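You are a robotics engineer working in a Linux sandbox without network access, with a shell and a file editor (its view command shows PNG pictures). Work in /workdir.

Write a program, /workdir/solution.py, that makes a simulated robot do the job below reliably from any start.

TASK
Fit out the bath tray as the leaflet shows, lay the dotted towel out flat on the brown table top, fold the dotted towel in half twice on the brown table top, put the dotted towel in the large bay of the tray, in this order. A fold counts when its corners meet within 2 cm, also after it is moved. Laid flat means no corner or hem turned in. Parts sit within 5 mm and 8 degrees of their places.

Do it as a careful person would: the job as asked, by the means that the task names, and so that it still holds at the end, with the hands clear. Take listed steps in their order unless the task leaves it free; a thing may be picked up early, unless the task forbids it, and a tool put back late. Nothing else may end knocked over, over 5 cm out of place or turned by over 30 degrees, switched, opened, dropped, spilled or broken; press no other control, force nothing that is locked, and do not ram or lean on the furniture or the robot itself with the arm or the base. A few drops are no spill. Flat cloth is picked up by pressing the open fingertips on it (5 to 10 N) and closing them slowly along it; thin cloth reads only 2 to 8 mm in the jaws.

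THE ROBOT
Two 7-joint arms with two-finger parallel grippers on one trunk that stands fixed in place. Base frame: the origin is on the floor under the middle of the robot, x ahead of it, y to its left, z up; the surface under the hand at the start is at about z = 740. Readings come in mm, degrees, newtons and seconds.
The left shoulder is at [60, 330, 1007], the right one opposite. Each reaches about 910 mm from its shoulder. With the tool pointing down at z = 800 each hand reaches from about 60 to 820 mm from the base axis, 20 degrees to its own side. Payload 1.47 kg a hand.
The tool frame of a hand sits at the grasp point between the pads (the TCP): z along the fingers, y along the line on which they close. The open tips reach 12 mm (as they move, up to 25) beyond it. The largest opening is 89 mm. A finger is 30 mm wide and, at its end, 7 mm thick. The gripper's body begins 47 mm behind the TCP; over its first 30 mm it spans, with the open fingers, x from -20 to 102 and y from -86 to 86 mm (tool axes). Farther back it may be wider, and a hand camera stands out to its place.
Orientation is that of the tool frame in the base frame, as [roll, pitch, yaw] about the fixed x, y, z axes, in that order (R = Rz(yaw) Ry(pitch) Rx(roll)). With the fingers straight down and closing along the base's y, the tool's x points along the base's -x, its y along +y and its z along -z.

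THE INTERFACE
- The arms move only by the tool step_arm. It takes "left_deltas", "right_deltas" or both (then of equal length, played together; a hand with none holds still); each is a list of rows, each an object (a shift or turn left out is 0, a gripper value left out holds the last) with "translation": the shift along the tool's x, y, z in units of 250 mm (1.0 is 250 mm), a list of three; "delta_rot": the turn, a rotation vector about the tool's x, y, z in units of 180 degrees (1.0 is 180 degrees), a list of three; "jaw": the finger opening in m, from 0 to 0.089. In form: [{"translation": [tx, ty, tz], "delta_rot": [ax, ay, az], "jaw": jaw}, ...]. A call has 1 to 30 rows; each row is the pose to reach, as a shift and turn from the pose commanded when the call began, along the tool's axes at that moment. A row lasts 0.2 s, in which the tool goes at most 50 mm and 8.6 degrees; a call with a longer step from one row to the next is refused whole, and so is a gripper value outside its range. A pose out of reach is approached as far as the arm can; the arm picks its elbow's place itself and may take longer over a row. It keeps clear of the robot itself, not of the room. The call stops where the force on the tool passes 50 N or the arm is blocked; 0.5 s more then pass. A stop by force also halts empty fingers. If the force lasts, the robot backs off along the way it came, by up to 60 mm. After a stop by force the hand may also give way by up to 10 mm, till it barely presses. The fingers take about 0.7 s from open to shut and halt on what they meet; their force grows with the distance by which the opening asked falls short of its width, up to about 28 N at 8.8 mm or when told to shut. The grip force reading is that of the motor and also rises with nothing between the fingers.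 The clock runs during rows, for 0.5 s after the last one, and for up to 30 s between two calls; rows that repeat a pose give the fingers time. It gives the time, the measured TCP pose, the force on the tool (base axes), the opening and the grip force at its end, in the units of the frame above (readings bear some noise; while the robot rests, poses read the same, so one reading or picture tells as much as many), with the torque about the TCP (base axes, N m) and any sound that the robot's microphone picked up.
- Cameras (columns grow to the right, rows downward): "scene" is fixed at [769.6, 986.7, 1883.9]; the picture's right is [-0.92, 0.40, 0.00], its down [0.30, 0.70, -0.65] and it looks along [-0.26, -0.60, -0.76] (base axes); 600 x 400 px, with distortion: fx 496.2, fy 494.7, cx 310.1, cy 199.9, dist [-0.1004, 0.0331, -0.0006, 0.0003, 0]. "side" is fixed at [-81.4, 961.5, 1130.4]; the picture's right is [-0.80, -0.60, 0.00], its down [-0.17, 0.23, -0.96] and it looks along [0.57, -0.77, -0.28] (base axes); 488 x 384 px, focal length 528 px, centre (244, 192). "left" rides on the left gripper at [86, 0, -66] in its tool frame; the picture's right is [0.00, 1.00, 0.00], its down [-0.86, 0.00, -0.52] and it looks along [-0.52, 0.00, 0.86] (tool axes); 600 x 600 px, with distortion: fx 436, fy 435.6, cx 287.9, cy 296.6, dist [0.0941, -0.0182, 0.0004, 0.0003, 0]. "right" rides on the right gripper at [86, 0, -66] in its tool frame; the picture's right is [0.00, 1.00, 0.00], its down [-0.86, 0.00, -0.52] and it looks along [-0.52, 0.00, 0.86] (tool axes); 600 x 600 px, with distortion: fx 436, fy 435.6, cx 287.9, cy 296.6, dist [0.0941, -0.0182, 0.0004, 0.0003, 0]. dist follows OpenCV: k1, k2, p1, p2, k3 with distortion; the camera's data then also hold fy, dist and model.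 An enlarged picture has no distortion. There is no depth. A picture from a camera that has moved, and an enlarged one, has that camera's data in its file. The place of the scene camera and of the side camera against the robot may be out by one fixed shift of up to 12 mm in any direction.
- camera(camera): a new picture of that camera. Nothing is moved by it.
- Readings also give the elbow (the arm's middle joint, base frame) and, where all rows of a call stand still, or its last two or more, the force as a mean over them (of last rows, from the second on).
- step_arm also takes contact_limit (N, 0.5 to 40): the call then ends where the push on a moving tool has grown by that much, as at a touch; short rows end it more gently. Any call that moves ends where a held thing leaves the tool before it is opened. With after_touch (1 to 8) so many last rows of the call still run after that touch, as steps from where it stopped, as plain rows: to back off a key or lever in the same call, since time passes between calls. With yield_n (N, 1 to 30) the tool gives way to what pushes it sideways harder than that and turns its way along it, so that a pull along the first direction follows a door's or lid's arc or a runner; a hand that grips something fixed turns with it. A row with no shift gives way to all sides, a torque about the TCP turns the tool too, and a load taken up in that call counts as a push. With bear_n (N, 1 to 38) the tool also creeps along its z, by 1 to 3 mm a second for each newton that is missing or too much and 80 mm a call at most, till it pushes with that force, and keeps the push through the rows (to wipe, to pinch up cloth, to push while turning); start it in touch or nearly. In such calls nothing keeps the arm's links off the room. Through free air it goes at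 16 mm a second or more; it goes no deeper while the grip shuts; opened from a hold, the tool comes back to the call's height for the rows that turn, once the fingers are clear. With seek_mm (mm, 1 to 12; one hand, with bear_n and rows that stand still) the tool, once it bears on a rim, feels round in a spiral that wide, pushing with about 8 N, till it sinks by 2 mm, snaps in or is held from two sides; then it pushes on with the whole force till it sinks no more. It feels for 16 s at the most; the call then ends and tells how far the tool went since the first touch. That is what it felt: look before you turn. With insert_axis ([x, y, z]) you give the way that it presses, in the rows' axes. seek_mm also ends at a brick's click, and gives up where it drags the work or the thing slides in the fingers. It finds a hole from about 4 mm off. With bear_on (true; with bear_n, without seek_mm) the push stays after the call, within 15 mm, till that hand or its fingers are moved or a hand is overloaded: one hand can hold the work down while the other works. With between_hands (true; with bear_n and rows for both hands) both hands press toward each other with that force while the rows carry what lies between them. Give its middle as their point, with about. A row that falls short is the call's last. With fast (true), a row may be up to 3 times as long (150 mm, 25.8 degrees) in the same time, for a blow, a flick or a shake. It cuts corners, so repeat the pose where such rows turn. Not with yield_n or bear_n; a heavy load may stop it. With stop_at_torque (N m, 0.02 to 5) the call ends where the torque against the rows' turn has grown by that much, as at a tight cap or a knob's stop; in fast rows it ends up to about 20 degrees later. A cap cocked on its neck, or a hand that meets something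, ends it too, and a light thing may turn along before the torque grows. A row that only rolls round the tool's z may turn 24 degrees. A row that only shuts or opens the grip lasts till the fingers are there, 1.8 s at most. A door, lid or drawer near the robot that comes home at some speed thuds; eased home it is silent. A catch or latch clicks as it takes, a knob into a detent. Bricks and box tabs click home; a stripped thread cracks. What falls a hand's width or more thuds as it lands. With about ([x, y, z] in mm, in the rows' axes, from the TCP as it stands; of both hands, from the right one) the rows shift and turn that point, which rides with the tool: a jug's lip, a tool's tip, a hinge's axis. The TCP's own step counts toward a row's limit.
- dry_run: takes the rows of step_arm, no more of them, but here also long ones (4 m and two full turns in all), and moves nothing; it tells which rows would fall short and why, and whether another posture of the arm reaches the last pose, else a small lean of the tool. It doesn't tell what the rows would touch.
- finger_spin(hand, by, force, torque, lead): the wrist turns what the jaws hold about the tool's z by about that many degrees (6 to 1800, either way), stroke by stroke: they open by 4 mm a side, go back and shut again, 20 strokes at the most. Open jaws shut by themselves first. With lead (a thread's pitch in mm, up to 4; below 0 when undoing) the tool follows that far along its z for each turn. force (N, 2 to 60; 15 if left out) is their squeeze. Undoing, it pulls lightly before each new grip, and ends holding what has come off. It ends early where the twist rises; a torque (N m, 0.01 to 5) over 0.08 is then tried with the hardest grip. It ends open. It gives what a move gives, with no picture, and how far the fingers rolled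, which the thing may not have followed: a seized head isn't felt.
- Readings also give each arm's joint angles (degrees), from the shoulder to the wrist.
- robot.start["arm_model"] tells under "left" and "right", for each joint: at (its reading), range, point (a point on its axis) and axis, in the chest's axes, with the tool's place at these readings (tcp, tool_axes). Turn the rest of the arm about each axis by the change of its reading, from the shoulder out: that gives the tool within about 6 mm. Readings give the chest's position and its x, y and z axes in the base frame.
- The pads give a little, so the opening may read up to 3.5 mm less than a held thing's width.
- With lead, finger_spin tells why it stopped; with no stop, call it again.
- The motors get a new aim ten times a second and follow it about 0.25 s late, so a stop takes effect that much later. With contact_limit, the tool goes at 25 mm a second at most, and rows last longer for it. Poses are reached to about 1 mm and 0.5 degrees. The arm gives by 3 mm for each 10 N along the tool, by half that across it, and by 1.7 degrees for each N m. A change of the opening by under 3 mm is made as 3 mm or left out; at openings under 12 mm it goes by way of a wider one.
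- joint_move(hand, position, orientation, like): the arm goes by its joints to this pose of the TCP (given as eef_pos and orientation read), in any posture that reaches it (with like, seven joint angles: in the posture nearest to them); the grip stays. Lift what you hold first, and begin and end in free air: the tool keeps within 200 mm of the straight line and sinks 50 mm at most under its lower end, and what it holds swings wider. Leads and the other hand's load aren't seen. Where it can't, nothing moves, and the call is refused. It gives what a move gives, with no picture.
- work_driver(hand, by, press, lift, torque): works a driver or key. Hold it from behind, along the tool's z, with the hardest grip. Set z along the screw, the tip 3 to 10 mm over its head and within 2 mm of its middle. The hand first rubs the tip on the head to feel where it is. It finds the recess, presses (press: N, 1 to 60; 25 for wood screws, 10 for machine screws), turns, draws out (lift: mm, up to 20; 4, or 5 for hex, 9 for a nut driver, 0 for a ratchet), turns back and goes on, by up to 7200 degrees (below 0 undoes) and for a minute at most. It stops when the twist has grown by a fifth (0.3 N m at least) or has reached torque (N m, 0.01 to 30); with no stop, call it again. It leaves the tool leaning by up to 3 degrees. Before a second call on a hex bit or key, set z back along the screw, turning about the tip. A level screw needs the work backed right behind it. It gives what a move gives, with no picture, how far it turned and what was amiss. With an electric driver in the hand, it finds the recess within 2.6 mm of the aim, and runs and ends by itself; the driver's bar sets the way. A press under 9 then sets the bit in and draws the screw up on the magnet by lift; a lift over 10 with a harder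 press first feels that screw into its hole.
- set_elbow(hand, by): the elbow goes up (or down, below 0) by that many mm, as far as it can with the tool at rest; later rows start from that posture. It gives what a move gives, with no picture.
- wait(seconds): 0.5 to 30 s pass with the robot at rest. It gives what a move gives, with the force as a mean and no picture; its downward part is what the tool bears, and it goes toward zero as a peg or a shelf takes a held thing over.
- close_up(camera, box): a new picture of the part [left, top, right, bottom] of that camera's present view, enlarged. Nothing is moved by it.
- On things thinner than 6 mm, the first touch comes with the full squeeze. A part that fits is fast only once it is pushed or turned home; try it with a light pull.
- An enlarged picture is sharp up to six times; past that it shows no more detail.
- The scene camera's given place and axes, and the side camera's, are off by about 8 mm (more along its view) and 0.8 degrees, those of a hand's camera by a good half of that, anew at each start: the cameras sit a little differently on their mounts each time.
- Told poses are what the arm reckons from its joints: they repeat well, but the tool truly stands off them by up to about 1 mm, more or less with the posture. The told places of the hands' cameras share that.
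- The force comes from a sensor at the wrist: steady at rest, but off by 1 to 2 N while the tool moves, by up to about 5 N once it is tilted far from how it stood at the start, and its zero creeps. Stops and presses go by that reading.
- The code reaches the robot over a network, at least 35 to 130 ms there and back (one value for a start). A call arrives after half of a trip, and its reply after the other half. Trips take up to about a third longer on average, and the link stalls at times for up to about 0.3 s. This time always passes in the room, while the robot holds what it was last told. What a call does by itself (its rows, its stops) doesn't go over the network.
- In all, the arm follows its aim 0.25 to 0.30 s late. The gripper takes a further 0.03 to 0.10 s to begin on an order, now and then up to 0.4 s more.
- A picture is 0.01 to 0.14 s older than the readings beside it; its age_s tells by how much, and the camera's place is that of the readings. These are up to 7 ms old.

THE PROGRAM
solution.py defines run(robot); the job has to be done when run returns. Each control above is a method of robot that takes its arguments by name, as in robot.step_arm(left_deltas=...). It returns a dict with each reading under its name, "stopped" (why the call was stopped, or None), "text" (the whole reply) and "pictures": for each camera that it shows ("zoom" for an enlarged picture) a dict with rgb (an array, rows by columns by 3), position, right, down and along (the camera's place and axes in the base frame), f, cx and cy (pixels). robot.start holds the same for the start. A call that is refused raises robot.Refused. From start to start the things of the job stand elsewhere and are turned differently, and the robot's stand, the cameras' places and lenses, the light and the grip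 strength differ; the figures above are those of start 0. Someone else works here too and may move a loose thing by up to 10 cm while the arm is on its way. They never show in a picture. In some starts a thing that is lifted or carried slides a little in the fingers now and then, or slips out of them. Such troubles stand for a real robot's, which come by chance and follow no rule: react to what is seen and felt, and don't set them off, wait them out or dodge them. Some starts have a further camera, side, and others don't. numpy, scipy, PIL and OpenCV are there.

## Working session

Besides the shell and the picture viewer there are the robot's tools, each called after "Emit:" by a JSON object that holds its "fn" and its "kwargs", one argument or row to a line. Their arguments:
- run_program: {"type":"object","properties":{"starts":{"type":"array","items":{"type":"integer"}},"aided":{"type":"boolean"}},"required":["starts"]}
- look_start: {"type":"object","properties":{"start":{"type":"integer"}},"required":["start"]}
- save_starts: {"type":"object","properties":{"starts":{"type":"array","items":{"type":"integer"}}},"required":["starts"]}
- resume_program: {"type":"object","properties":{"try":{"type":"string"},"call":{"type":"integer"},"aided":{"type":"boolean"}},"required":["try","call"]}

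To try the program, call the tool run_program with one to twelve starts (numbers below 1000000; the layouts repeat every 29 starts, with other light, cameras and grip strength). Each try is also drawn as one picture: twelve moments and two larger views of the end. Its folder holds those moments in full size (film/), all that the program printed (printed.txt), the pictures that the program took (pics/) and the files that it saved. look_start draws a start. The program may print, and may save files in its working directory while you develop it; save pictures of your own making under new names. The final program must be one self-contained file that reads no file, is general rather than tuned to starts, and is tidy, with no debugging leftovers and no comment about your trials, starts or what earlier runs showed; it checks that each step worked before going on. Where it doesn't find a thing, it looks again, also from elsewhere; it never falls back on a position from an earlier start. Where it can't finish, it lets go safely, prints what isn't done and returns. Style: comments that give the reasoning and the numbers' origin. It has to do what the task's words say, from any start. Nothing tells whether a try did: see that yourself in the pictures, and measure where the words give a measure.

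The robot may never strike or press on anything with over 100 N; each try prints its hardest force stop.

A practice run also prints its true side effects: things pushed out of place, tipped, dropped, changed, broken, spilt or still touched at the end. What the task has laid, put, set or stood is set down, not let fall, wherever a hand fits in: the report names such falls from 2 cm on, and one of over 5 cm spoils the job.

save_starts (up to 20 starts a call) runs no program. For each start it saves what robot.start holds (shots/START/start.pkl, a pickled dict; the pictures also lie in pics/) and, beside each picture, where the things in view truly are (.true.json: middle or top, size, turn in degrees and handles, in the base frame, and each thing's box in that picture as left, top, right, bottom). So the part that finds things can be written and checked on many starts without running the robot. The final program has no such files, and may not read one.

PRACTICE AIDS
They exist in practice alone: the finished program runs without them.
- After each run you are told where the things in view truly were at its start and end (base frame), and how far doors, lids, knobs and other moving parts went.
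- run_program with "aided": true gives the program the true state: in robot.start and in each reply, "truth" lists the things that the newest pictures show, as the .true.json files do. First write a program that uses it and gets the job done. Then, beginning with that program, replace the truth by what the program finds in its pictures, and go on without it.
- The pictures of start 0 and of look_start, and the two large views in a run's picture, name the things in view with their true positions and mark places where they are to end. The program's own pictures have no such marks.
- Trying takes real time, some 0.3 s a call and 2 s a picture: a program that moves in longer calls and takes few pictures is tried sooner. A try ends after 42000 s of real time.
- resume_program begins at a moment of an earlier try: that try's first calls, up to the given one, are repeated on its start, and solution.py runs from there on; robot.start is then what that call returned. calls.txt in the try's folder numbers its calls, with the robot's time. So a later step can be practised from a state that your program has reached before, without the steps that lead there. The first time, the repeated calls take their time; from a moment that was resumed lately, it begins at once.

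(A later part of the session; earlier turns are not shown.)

```bash
cd /workdir; wc -l src/*.py; cat src/i_fold.py
```

```text
   238 src/a_rig.py
   165 src/b_models.py
   256 src/c_vision.py
   113 src/d_scene.py
   408 src/e_cell.py
   384 src/f_parts.py
   210 src/g_cloth.py
   451 src/h_towel.py
   613 src/i_fold.py
    17 src/z_run.py
  2855 total


# ---------------------------------------------------------------------------------------------
# Spreading, folding and stowing the towel
# ---------------------------------------------------------------------------------------------

# The ways of the folds. A row tells how far the jaws are from their last place and how high, at
# what angle the side hem then leaves them, and the share of the hand's lean toward the cloth.
# Any pull rolls the crease on for good, so the last rows follow the end of a sagging chain.
#
# In the first fold the towel is hung up and draped over the table's edge, its lower half is
# drawn out flat, and the hands come back over it.
DRAPE = np.array([(-60, 60, 30, 0.5), (-87, 190, 65, 0), (-97, 335, 90, 0), (-77, 255, 90, 0),
                  (103, 165, 110, 0), (208, 145, 115, 0), (150, 122, 95, 0), (95, 103, 75, 0),
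                  (48, 75, 55, 0.3), (17, 38, 30, 0.7), (2, 9, 0, 1)])
# In the second, the strip is first turned square again; lifting its end then draws the other in.
ARC = np.array([(-182, 18, 10, 0.9), (-182, 140, 45, 0), (-182, 265, 80, 0), (-172, 175, 90, 0),
                (-132, 148, 100, 0.3), (-70, 108, 115, 0), (-24, 48, 135, 0), (-9, 25, 160, -0.7),
                (-1, 9, 180, -1)])
INSET = 20              # from the table's edge to the hems that a fold lays down
LEAD = np.array([-4, 0, 0])     # stowing shifts the upper layers by 10; half is allowed for
TRAIL_ANGLES = (90, 100, 130, 165, 180)
HANDS = ('right', 'left')       # in the order of a frame's corners
INWARDS = toward([45, -45, 135, 225])

# Where the hands take a corner for the folds. Leaning along its own forearm would flip the right
# wrist over, and leaning straight back would bring the left one up against its shoulder.
NEAR_GRIPS = Tip(20 * LEFTWARD, AHEAD), Tip(-10 * LEFTWARD, INWARDS[1])
SIDE_GRIP = Tip(3 * AHEAD, LEFTWARD)


def trail(end, forward, drop, drag):
    """Points for the fingertips that lay down cloth which hangs `drop` below them.

    Its lower end lands while the hand is already moving on, so it trails and is not tucked under.
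    """
    marks = ((drop + drag + 25, drop + 35), (0.8 * drop + 0.9 * drag, 0.8 * drop),
             (0.42 * drop + 0.6 * drag, 0.38 * drop), (30 + 0.2 * drag, 27), (0, 7))
    return [at_height(end - back * forward, TABLE + height) for back, height in marks]


def corner_way(hand, heading, points, edges, pitches=0):
    """Poses through these points, from this heading on, with the tool's x along the edges.

    The fingers point as far down as they then can, but for their pitch toward the tool's y.
    """
    way = []
    for point, edge, (cos, sin) in zip(points, edges, toward(np.zeros(len(points)) + pitches)):
        down = unit(edge * edge[2] - UP)
        along = cos * down + sin * np.cross(down, edge)
        pose = pose_from(point, np.array([edge, np.cross(along, edge), along]).T, heading)
        heading = pose[3]
        way.append(tip_pose(hand, point, heading, pose[4:]))
    return way


def pad_edges(across, forward, angles, tilt=0.7):
    """How the pads' lower edge has to run for a held corner to stay smooth: at 45 to both hems.

    One hem goes `across` to the other hand; the other leaves at these angles from `forward`,
    downward at 90 and backward at 180. A shorter `forward` or a lesser tilt spares the wrist.
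    """
    return unit([[*across - cos * forward, tilt * sin] for cos, sin in toward(angles)])


def held_way(grasp, across, forward, points, angles, leans):
    """Poses that carry a corner or the middle of a hem, leaning toward the cloth as it lay."""
    slant = abs(grasp.tip.inward @ across) > 0.5
    edges = pad_edges(across, slant * forward, angles, slant * 0.7)
    edges *= np.sign(tool_axes(grasp.pose)[:2, 0] @ across)
    return corner_way(grasp.hand, grasp.pose[3], points, edges, -grasp.facing * leans)


def crease_pinch(corner):
    """At the strip's right end, just short of its crease, which stands up as a loop."""
    return Pinch('left', Tip(corner + (SHORT / 2 - 22) * AHEAD, LEFTWARD), 1, 2)


def top_nip(cloth, corner):
    """With both fingers on the cloth, a pinch takes the top layer alone."""
    return Tip(cloth.top_corner(corner) + 16 * corner.inward, corner.inward, free=0)


def by_hands(frame, wanted):
    """These corners of the frame, the near and then the far ones, each by the hand on its side."""
    for pair in sorted({k // 2 for k in wanted}):
        yield {HANDS[k % 2]: frame[k] for k in wanted if k // 2 == pair}


class Folder(ClothHands):
    """Each step looks first, does one thing, and gives the step that is to follow.

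    The towel is laid out beside the tray with its long hems across. Both folds bring corners
    together at the table's near edge, where the hands can take them by their faces.
    """

    def __init__(self, cell):
        super().__init__(cell)
        self.shunned = []       # places where pinching has led nowhere
        self.kept = []          # pinches that were kept from one laying down to the next
        self.touch_ups = []     # what has been tried since the towel was last laid or folded
        self.retry = None       # the step to go on with after a trouble
        self.refolds = 4        # how often a fold may still be undone for being askew
        self.by_hems = False    # whether the folded towel is taken by its hems, not by its crease
        self.corner = self.find_room()

    def tray_side(self):
        return self.cell.things[TRAY].skin[:, 1].max()

    def find_room(self):
        """Where the flat towel's far right corner had best be, for the hands to do both folds."""
        edge, points = self.cell.table_edge, self.cell.obstacles()
        tree = cKDTree(points[points[:, 2] < TABLE + 30, :2])

        def ease(y):
            right, left = map(Tip, grid([edge + INSET], (y, y + LONG)), INWARDS)
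            grasps = [('right', right, NEAR_GRIPS[0], -1), ('left', left, NEAR_GRIPS[1], -1),
                      ('right', right, SIDE_GRIP, -1, 2)]
            strain = crease_pinch(np.array([edge - 30, y])).strain
            return sum(self.grasp_for(*each).lean for each in grasps) - 3 * strain - y / 15

        def room(corner):
            towel = corner + grid(np.linspace(-SHORT, 0, 30), np.linspace(0, LONG, 30))
            return min(corner[0] - SHORT - edge, tree.query(towel)[0].min() / 2 - 10, INSET + 5)

        # It may come to lie 20 farther right than meant; the table ends 800 left of the tray.
        ys = self.tray_side() + np.arange(60, 360, 20)
        y = ys[1 + np.argmax(np.convolve([ease(y) for y in ys], (1, 1), 'valid'))]
        return max(grid(edge + SHORT + np.arange(0, 40, 3), [y]), key=room)

    # Spreading ---------------------------------------------------------------------------------

    def promise(self, pinch):
        tried = sum(norm(place - pinch.tip.place) < 55 for place in self.shunned)
        return pinch.tip.score - 0.4 * tried

    def merit(self, pair):
        """How much two pinches promise: most do two true corners with a long hem between them."""
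        left, right = (self.cell.pose(pinch.hand) if pinch.hand in self.holds else pinch.pose
                       for pinch in pair)
        line = (left - right)[:2]
        swing = wrap(angle_of(line) - 90)
        if norm(line) < 170 or abs(swing) > 130:
            return -np.inf
        merit = min(norm(line), 300) / 600 - abs(swing) / 900 - 0.8 * (norm(line) > LONG + 10)
        for pinch in pair:
            if pinch.hand not in self.holds:
                tip, to_other = pinch.tip, -SIDE[pinch.hand] * unit(line)
                merit += self.promise(pinch)
                if tip.hems is not None:
                    merit += (tip.hems @ to_other > 0.85) @ [0.5, -0.3]
                # Turning to the hang should not wind the cloth round.
                twist = wrap(angle_of(tip.inward) - angle_of(to_other))
                merit -= abs(pinch.pose[3] - 180 * SIDE[pinch.hand] - swing - twist) / 600
        return merit

    def choose(self, tips, left_ahead=0):
        """Pinches for the empty hands; a single one if no two hands can take it at once."""
        options = {}
        for hand in SIDE:
            pinches = (Pinch(hand, tip, facing) for tip in tips for facing in (1, -1))
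            options[hand] = ([self.holds[hand]] if hand in self.holds
                             else list(filter(self.can_pinch, pinches)))
        best = max(itertools.product(*options.values()), default=None, key=lambda pair: (
            self.merit(pair) + left_ahead * (pair[0].pose[0] > pair[1].pose[0])))
        if best and self.merit(best) > -1:
            # The near one first: it can then lean out from under the other's forearm.
            return sorted((pinch for pinch in best if pinch.hand not in self.holds),
                          key=lambda pinch: pinch.pose[0])
        singles = options['left'] + options['right']
        if self.holds or not singles:
            raise Trouble('the towel offers no place to take it by')
        return [max(singles, key=self.promise)]

    def stretch(self):
        """Hang the towel between the hands and part them till it is taut; gives the span."""
        cell = self.cell
        poses = {hand: cell.pose(hand) for hand in SIDE}
        left, right = (fingertips(pose) for pose in poses.values())
        apart, swing = norm((left - right)[:2]), wrap(angle_of(left - right) - 90)
        span = min(apart - 10, 330)
        start, top = (left + right) / 2, at_height(self.corner + [-260, LONG / 2], TABLE + 330)
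        ways = {hand: [] for hand in SIDE}
        for share, rise in ((0, 0.25), (0.25, 0.65), (0.5, 0.9), (0.75, 1), (1, 1)):
            middle = start + (top - start) * [share, share, rise]
            half = toward(90 + (1 - share) * swing) * (apart + rise * (span - apart)) / 2
            for hand, pose in poses.items():
                heading = pose[3] + share * (180 * SIDE[hand] - pose[3])
                ways[hand].append(tip_pose(hand, middle + [*SIDE[hand] * half, 0], heading))
        self.carry(kept_apart(ways), 45)
        cell.glide({hand: shifted(way[-1], [0, SIDE[hand] * (440 - span) / 2, 0])
                    for hand, way in ways.items()}, step=5, contact_limit=2.5)
        return norm(fingertips(cell.pose('left')) - fingertips(cell.pose('right')))

    def lay(self, span, drop, drag, facings=None):
        """Go from the hang down and ahead to where the far hem is to lie."""
        def ways(hand, shift):
            side = SIDE[hand]
            end = self.corner + shift + [-0.7 * BITE, 0.7 * BITE + span * (side > 0)]
            # Dragging draws the near hem out; the hands keep 180 from the robot's middle.
            points = trail(end, AHEAD, drop, min(drag, end[0] - drop - 205))
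            for swing, lean in itertools.product((1, 0.6), (0, 12, 24)):    # away from the leaflet
                edges = np.eye(3)[[0] * len(points)]
                if facings:
                    edges = facings[hand] * pad_edges(-side * LEFTWARD, swing * AHEAD, TRAIL_ANGLES)
                way = corner_way(hand, 180 * side, points, edges)
                way[2:] = [tip_pose(hand, point, pose[3], pose[4:] + lean * AHEAD)
                           for point, pose in zip(points[2:], way[2:])]
                if self.is_clear(hand, way, 14):
                    yield way

        shifts = ([0, 0], [-8, 10], [10, -10], [-16, 25], [30, 0], [-30, 45], [-45, 70])
        plans = ({hand: next(ways(hand, shift), None) for hand in SIDE} for shift in shifts)
        self.carry(self.first_clear(plan for plan in plans if all(plan.values())), 35)

    def lay_open(self, span):
        """Lay it by a diagonal or a short hem, so that its other two corners lie open.

        By a diagonal, the half that hung toward the robot ends on top. The hand whose long hem
        runs along that half keeps its hold, and the other is to take that hem's far end.
        """
        keeper, drop = 'right', LONG - 25
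        if span > LONG - 50:
            keeper, drop = min(HANDS, key=lambda hand: self.holds[hand].long_side), 245
        self.lay(span - 10, drop, min(self.corner[0] - self.cell.table_edge - drop - 50, 30))
        pinch, freed = self.holds[keeper], [OTHER[keeper]]
        if pinch.tip.hems is None and span < 430 or self.kept.count(pinch) == 2:
            freed.append(keeper)
        self.kept.append(pinch)
        self.shunned = [self.cell.place(freed[0])[:2]]
        for hand in freed:
            self.let_go(hand, SIDE[hand] * LEFTWARD)

    def draw_out(self, hand):
        """Lift the towel with one hand, and lay it down at its full length along the table."""
        cell = self.cell
        if self.holds.pop(OTHER[hand], None):
            cell.grip(OPEN, OTHER[hand])
        cell.park(OTHER[hand])
        pose, outward = cell.pose(hand), SIDE[hand] * LEFTWARD
        roll = np.clip(wrist_roll(hand, pose), -150, 150)

        def with_roll(point):
            heading = angle_of(point - shoulder(hand)) + SIDE[hand] * (180 + roll)
            return tip_pose(hand, point, heading)

        end = np.array([self.corner[0] - 190, self.tray_side() + 330]) + 235 * outward
        ways = self.first_clear({hand: list(map(with_roll, trail(end, outward, 390, drag)))}
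                                for drag in (20, -50, -110))
        cell.travel(hand, with_roll(at_height(fingertips(pose), TABLE + 430)))
        self.carry(ways, 45)
        self.centre = end - 210 * outward
        self.let_go(hand, outward)

    def put_down(self):
        """Leave the towel to the hand that more surely has a corner."""
        self.draw_out(max(self.holds, key=lambda hand: self.holds[hand].tip.score))

    def pick_up(self):
        """The heap's two points that lie farthest apart are the ends of a diagonal."""
        pairs = itertools.combinations(self.overview().tips(), 2)
        ends = max(pairs, key=lambda pair: norm(pair[0].place - pair[1].place)
                   + 100 * sum(min(tip.score, 0.3) for tip in pair))
        pinches = self.choose(ends, left_ahead=0.8)
        if len(pinches) == 2:
            self.take(*pinches)
            return self.shake_out()
        if len(self.touch_ups) == 2:
            return self.spread
        # Its far end is too close to the leaflet, and is swung round the near one by 30 degrees.
        self.touch_ups.append('swing')
        far = max(ends, key=lambda tip: tip.place[0])
        hand = 'left' if far.place[1] > -65 else 'right'
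        self.slide({hand: far}, {hand: [(-45, 130)]}, TABLE + 4 * LAYER, 45)
        return self.pick_up

    def spread(self, corners=()):
        """Take the towel by two points, or by these near corners, and lay it down anew."""
< truncated lines 291-347 >
...          return self.fold(frame[:2])
        return self.smooth

    # Folding -----------------------------------------------------------------------------------

    def unrolled(self, frame, depth):
        """An overhanging hem droops and so seems short; the far side tells where it ends."""
        for near, far in zip(frame[:2], frame[2:]):
            if near.place[0] < self.cell.table_edge - 8:
                near.place[0] = min(near.place[0], far.place[0] - depth + 3)
                near.missing -= 6
        return frame

    def may_refold(self):
        self.refolds -= 1
        return self.refolds >= 0

    def gap(self, cloth, corner, excess):
        """About how far apart the layers' corners are; over the table's edge there is no telling.

        A short top layer shows as such; a long one adds half of its excess to the folded towel.
        """
        gap = max(norm(cloth.top_corner(corner) - corner.place) + 3, corner.missing + 4, 2 * excess)
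        return gap * (corner.place[0] > self.cell.table_edge)

    def near_grasps(self, corners):
        """For the flat towel's near corners; sliding them out also squares them with the edge."""
        right, left = (corner.place for corner in corners)
        meant, grasps = self.corner[1] + LONG / 2, []
        middle = meant + np.clip((right + left)[1] / 2 - meant, -20, 10)
        for hand, corner, inward, grip in zip(HANDS, corners, INWARDS, NEAR_GRIPS):
            place = np.array([corner.place[0], middle + SIDE[hand] * norm(left - right) / 2])
            scoop = self.grasp_for(hand, Tip(place, inward), grip, -1)
            near = scoop.lean and norm(scoop.corner.place - corner.place) < 180
            grasps.append(scoop if near else self.fitting(hand, corner, -1, 1))
        return grasps

    def clear_way(self, hand, ways):
        return self.first_clear({hand: way} for way in ways)[hand]

    def stray(self, hand, mate):
        """Look how far from its expected place the corner below this hand has come to lie."""
        return np.array([*Cloth(self.cell.look(hand), mate.place, 130).stray(mate), 0])

    def fold(self, corners):
        """Take the near corners, turn the far half under, and lay them on that half's corners."""
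        places = grid([self.cell.table_edge + INSET], self.corner[1] + np.array([1, LONG - 1]))
        mates = dict(zip(HANDS, map(Tip, places, INWARDS)))
        ahead, height, angles, shares = DRAPE.T

        def ways(grasp):
            # The rows are for jaws 16 from the hem; a deeper bite shrinks them about the crease.
            x, y = mates[grasp.hand].place + [SHORT / 2, grasp.jaws[1]]
            scale = (SHORT / 2 - grasp.jaws[0]) / (SHORT / 2 - 16)
            x = x + scale * (ahead + 16 - SHORT / 2)
            # The hands keep 185 from the robot's middle, and if need be lean off the leaflet.
            points = np.c_[np.maximum(x, 185), y + 0 * x, TABLE + LAYER + scale * height]
            for away, lean in itertools.product((0, 15, 30), (45, 30, 15, 0)):
                leans = np.maximum(lean * shares, away * (ahead > 100))
                yield held_way(grasp, -SIDE[grasp.hand] * LEFTWARD, AHEAD, points,
                               np.minimum(angles, 115 - away), leans)

        self.take_by_faces(corners, self.near_grasps(corners))
        if self.holds['right'].lean and self.cell.opening('right') > 2.6:
            self.holds['right'].jaws -= 8 * AHEAD       # the hem has curled under in the jaws
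        way = {hand: self.clear_way(hand, ways(self.holds[hand])) for hand in HANDS}
        self.carry({hand: poses[:-3] for hand, poses in way.items()})
        self.centre = places.mean(0) + SHORT / 4 * AHEAD
        strays = {hand: self.stray(hand, mate) for hand, mate in mates.items()}
        self.carry({hand: [shifted(pose, strays[hand]) for pose in poses[-3:]]
                    for hand, poses in way.items()}, 20)
        self.retry, self.touch_ups = self.fold_again, []
        self.withdraw({hand: -grasp.tip.inward for hand, grasp in self.holds.items()})
        return self.fold_again

    def fold_again(self):
        """Fold the strip's right end over: its corners in one hand, its crease in the other."""
        cell, top = self.cell, TABLE + 2 * LAYER
        cloth = self.overview(440, top)
        frame = self.unrolled(cloth.frame(), SHORT / 2)
        if misfit(frame, SHORT / 2, LONG) > 30:
            return self.unfold
        gaps = [self.gap(cloth, frame[k], sides(frame)[k] - SHORT / 2) for k in (0, 1)]
        curled = [k for k in (0, 1) if gaps[k] > 13 and self.touch_ups.count(k) < 1 + (gaps[k] > 19)]
        if curled:
            self.touch_ups += curled
            self.iron(next(by_hands(frame, curled)), top)
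            return self.fold_again
        if max(gaps) > 19 and self.may_refold():
            return self.unfold
        corner = Tip(frame[0].place, INWARDS[0])
        grasp = self.grasp_for('right', corner, SIDE_GRIP, -1, 2)
        self.take_by_faces([corner], [grasp], top)
        if cell.opening('right') < 2.15 and self.may_refold():      # two layers read 2.3 to 3
            self.take(*self.choose([top_nip(cloth, frame[1])]))
            return self.shake_out()
        self.take(crease_pinch(self.holds['right'].tip.place - SIDE_GRIP.place))
        right, left = (self.holds[hand] for hand in HANDS)
        # The other end is drawn in as far as the tray allows, for the right hand has to get there.
        mate = Tip(np.array([cell.table_edge + INSET + 20, max(85, self.tray_side() + 235)]),
                   INWARDS[1])
        aside, height, angles, shares = ARC.T
        points = mate.place + SIDE_GRIP.place + np.outer(aside - right.jaws[1], LEFTWARD)
        points[:2, 1] += np.array([1, 0.5]) * (right.tip.bite(right.bite)[1] - 8 - points[0, 1])
        points = at_height(points, top + height)
        # The pinch has gathered some 8 mm of the hem between the hands, and holds it farther in.
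        beside = points + np.c_[left.tip.place[0] - right.tip.place[0] - 8 + 0 * aside,
                                (left.jaws - right.jaws)[1] * toward(angles) * [1, -1]]
        rights = self.clear_way('right', (held_way(
            right, AHEAD, LEFTWARD, points, angles, lean * shares) for lean in (45, 35, 25, 15, 0)))
        leans = np.interp(angles, (90, 135), (0, -30))
        lefts = held_way(left, AHEAD, LEFTWARD, beside, angles, leans)
        # Leaning, the right wrist would meet the left forearm; so it waits till the left is done.
        ways = self.first_clear([{'right': [*rights[:-2], shifted(rights[-3], [8, 0, 0])],
                                  'left': [*lefts[:-2], lefts[-1]]}])
        self.carry({hand: way[:-3] for hand, way in ways.items()})
        self.centre = mate.place + [SHORT / 4, -LONG / 4]
        self.by_hems = False
        stray = self.stray('right', mate) + LEAD
        self.carry({hand: [shifted(pose, stray) for pose in way[-3:]]
                    for hand, way in ways.items()}, 20)
        self.retry = self.stow
        self.withdraw({'left': LEFTWARD})
        cell.park('left')
        self.carry({'right': [shifted(pose, stray) for pose in rights[-2:]]}, 20)
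        self.withdraw({'right': LEFTWARD})
        return self.stow

    def unfold(self):
        """A pinch with both fingers on the cloth takes the top layer alone; the rest falls open.

        A strip is so taken by both ends of its upper hem, which may lay it flat at once.
        """
        cloth = self.overview(440)
        frame = cloth.frame()
        if misfit(frame, SHORT / 2, LONG) < 30:
            self.take(*self.choose([top_nip(cloth, corner) for corner in frame[:2]]))
            return self.shake_out()
        frame.sort(key=lambda corner: norm(cloth.top_corner(corner) - corner.place))
        pinches = [Pinch('right', Tip(corner.bite(depth), corner.inward, free=0), facing, 2)
                   for depth in (30, 60) for corner in frame for facing in (-1, 1)]
        self.take(next(filter(self.can_pinch, pinches), pinches[0]))
        return self.shake_out()

    # Stowing -----------------------------------------------------------------------------------

    def swivel(self, middle, angle, top):
        """Press the open fingertips on the folded towel and turn it from this angle to along x."""
        cell = self.cell
        cell.park('left')
        goal = np.maximum(middle, (cell.table_edge + 125, self.tray_side() + 155))
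        start, end = (np.array([*place, top + tip_length(70), heading, 0, 0])
                      for place, heading in ((middle, angle - 90), (goal, -90)))
        cell.travel('right', shifted(start, 70 * UP), 70)
        # What is felt higher up than four layers is a pleat, and is pressed flat.
        press = (min(self.touch('right', start, 70, 25)[2] - start[2], 0) - 2.5) * UP
        start, end = shifted(start, press), shifted(end, press)
        moved = shifted(start, (end - start)[:3])
        self.first_clear([{'right': [start, moved, end]}], 70)
        cell.move({'right': [start, start, moved, end, end, shifted(end, 20 * UP)]}, step=9)
        cell.move({'right': shifted(end, 100 * UP)})
        self.centre = goal

    def stow(self):
        """Turn the second fold's crease to the table's edge, take it there, and lay it in the bay.

        Held by the middle of that stiff edge the towel hangs flat, and as it is trailed in over
        the tray's near wall, its corners come last and cannot be tucked under. The hand turns
        right round on the way: with the same side up, the bends in taking and laying cancel out,
        while they would otherwise stagger the layers by 4 mm each.
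        """
        cell, top = self.cell, TABLE + 4 * LAYER
        cloth = self.overview(340, top)
        frame = cloth.frame()
        crosswise = misfit(frame, SHORT / 2, LONG / 2) < 30
        if crosswise:
            if self.gap(cloth, frame[1], sides(frame)[2] - LONG / 2) > 21 and self.may_refold():
                return self.unfold
        elif misfit(self.unrolled(frame, LONG / 2), LONG / 2, SHORT / 2) > 30:
            return self.unfold
        places = np.array([corner.place for corner in frame])
        angle = angle_of(((-1, 1, -1, 1) if crosswise else (-1, -1, 1, 1)) @ places)
        if abs(angle) > 10:
            self.swivel(places.mean(0), angle - 180 * (crosswise and self.by_hems), top)
            return self.stow
        corner = Tip(np.array([places[:2, 0].min(), places[1, 1]]), INWARDS[1])
        crease = Tip((places[0] - places[1]) * LEFTWARD / 2, toward(angle))
        cell.view_tray()
        grasp, tray = self.grasp_for('right', corner, crease, -1, 2), cell.things[TRAY]
        floor = tray.world(BAY_FLOOR)
        lift = [tip_pose('right', at_height(grasp.tip.bite(ahead), TABLE + height), grasp.pose[3],
                         share * grasp.lean * crease.inward)
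                for ahead, height, share in ((55, 60, 0.5), (100, 150, 0), (150, 305, 0))]

        def way_in(lean):
            """A pause for it to hang still, then down outside of the wall and round its rim.

            A sharp bend at the jaws would stay, so a hand that cannot lean lets go higher up.
            """
            marks = (*[(-170, 300, 0)] * 6, (-170, 200, 0), (-85, 170, 0), (-10, 115, 0.3),
                     (40, 68, 0.7), (99 - grasp.jaws[0], 46 - 0.6 * lean, 1))
            way = [tip_pose('right', floor + tray.axes @ [ahead, 0, height], wrap(tray.yaw) - 270,
                            -share * lean * tray.axes[:2, 0]) for ahead, height, share in marks]
            return {'right': [*way, backed_off(way[-1], 70)]}

        way = self.first_clear(map(way_in, (35, 25, 15, 0)), 26)['right']
        self.take_by_faces([corner], [grasp], top)
        if grasp.lean and cell.opening('right') > 8.5 and not self.by_hems:
            # The crease has bunched up, and its inner layers would slide out of the outer one.
            self.by_hems = True
            self.withdraw({'right': -AHEAD})
            self.swivel(grasp.tip.bite(LONG / 4), -90, top)
            return self.stow
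        self.carry({'right': lift + way[:-1]})
        self.centre, self.retry, self.touch_ups, self.holds = floor[:2], self.inspect, [], {}
        cell.grip(26, 'right')
        cell.move({'right': way[-1]}, step=12)
        return self.inspect

    def inspect(self):
        """The folded towel has to lie whole within the bay."""
        tray = self.cell.things[TRAY]
        floor = tray.world(BAY_FLOOR)
        top = floor[2] + 4 * LAYER
        cloth = self.overview(400, top)
        frame = cloth.frame()
        side = int(self.by_hems)    # the corners are now at the near right, or else the far left
        gap = self.gap(cloth, frame[3 * side], sides(frame)[side] - LONG / 2 - 3)
        if misfit(frame, LONG / 2, SHORT / 2) > 30 or gap > 23 and self.may_refold():
            return self.unfold
        beyond = abs(tray.local(at_height(cloth.outline, top)) - BAY_FLOOR)[:, :2] - BAY_SIZE / 2
        if beyond.max() < 4:
            return None
        self.slide({'right': Tip(self.centre - 34 * AHEAD, AHEAD)},
                   {'right': [floor[:2] - self.centre]}, top)
        return self.inspect

    def recover(self):
        """Let go of what lies on the table, lay down what still hangs, and draw back."""
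        cell = self.cell
        self.holds = {hand: pinch for hand, pinch in self.holds.items() if self.has_cloth(hand)}
        with contextlib.suppress(*TROUBLES):
            for hand in SIDE:
                if cell.place(hand)[2] < TABLE + 80:
                    self.holds.pop(hand, None)
                    cell.grip(max(cell.opening(hand), 30), hand)
                    back = backed_off(cell.pose(hand), 50)
                    cell.glide({hand: [back, lifted_to(back, TABLE + 150)]})
            if self.holds:
                self.put_down()
            for hand in SIDE:
                cell.park(hand)
        if not self.holds:
            with contextlib.suppress(Trouble):
                cell.straighten()

    def run(self):
        """Go from step to step; if one keeps leading nowhere, shake the towel out and begin anew.

        Tells if the towel is stowed. One pass takes some 15 steps, so there is room for five.
        """
        step, repeats = self.pick_up, 0
        self.recover()
        for _ in range(75):
            self.retry = step
            try:
                following = step()
            except TROUBLES as trouble:
                print(f'Trying again: {trouble}.')
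                following, repeats = self.retry, repeats + 3
                self.recover()
            if following is None:
                return True
            repeats = repeats + (step != self.smooth) if following == step else 0
            if repeats >= 10:
                following, repeats = self.spread if step == self.unfold else self.unfold, 0
            step = following
        self.recover()
        return False
```

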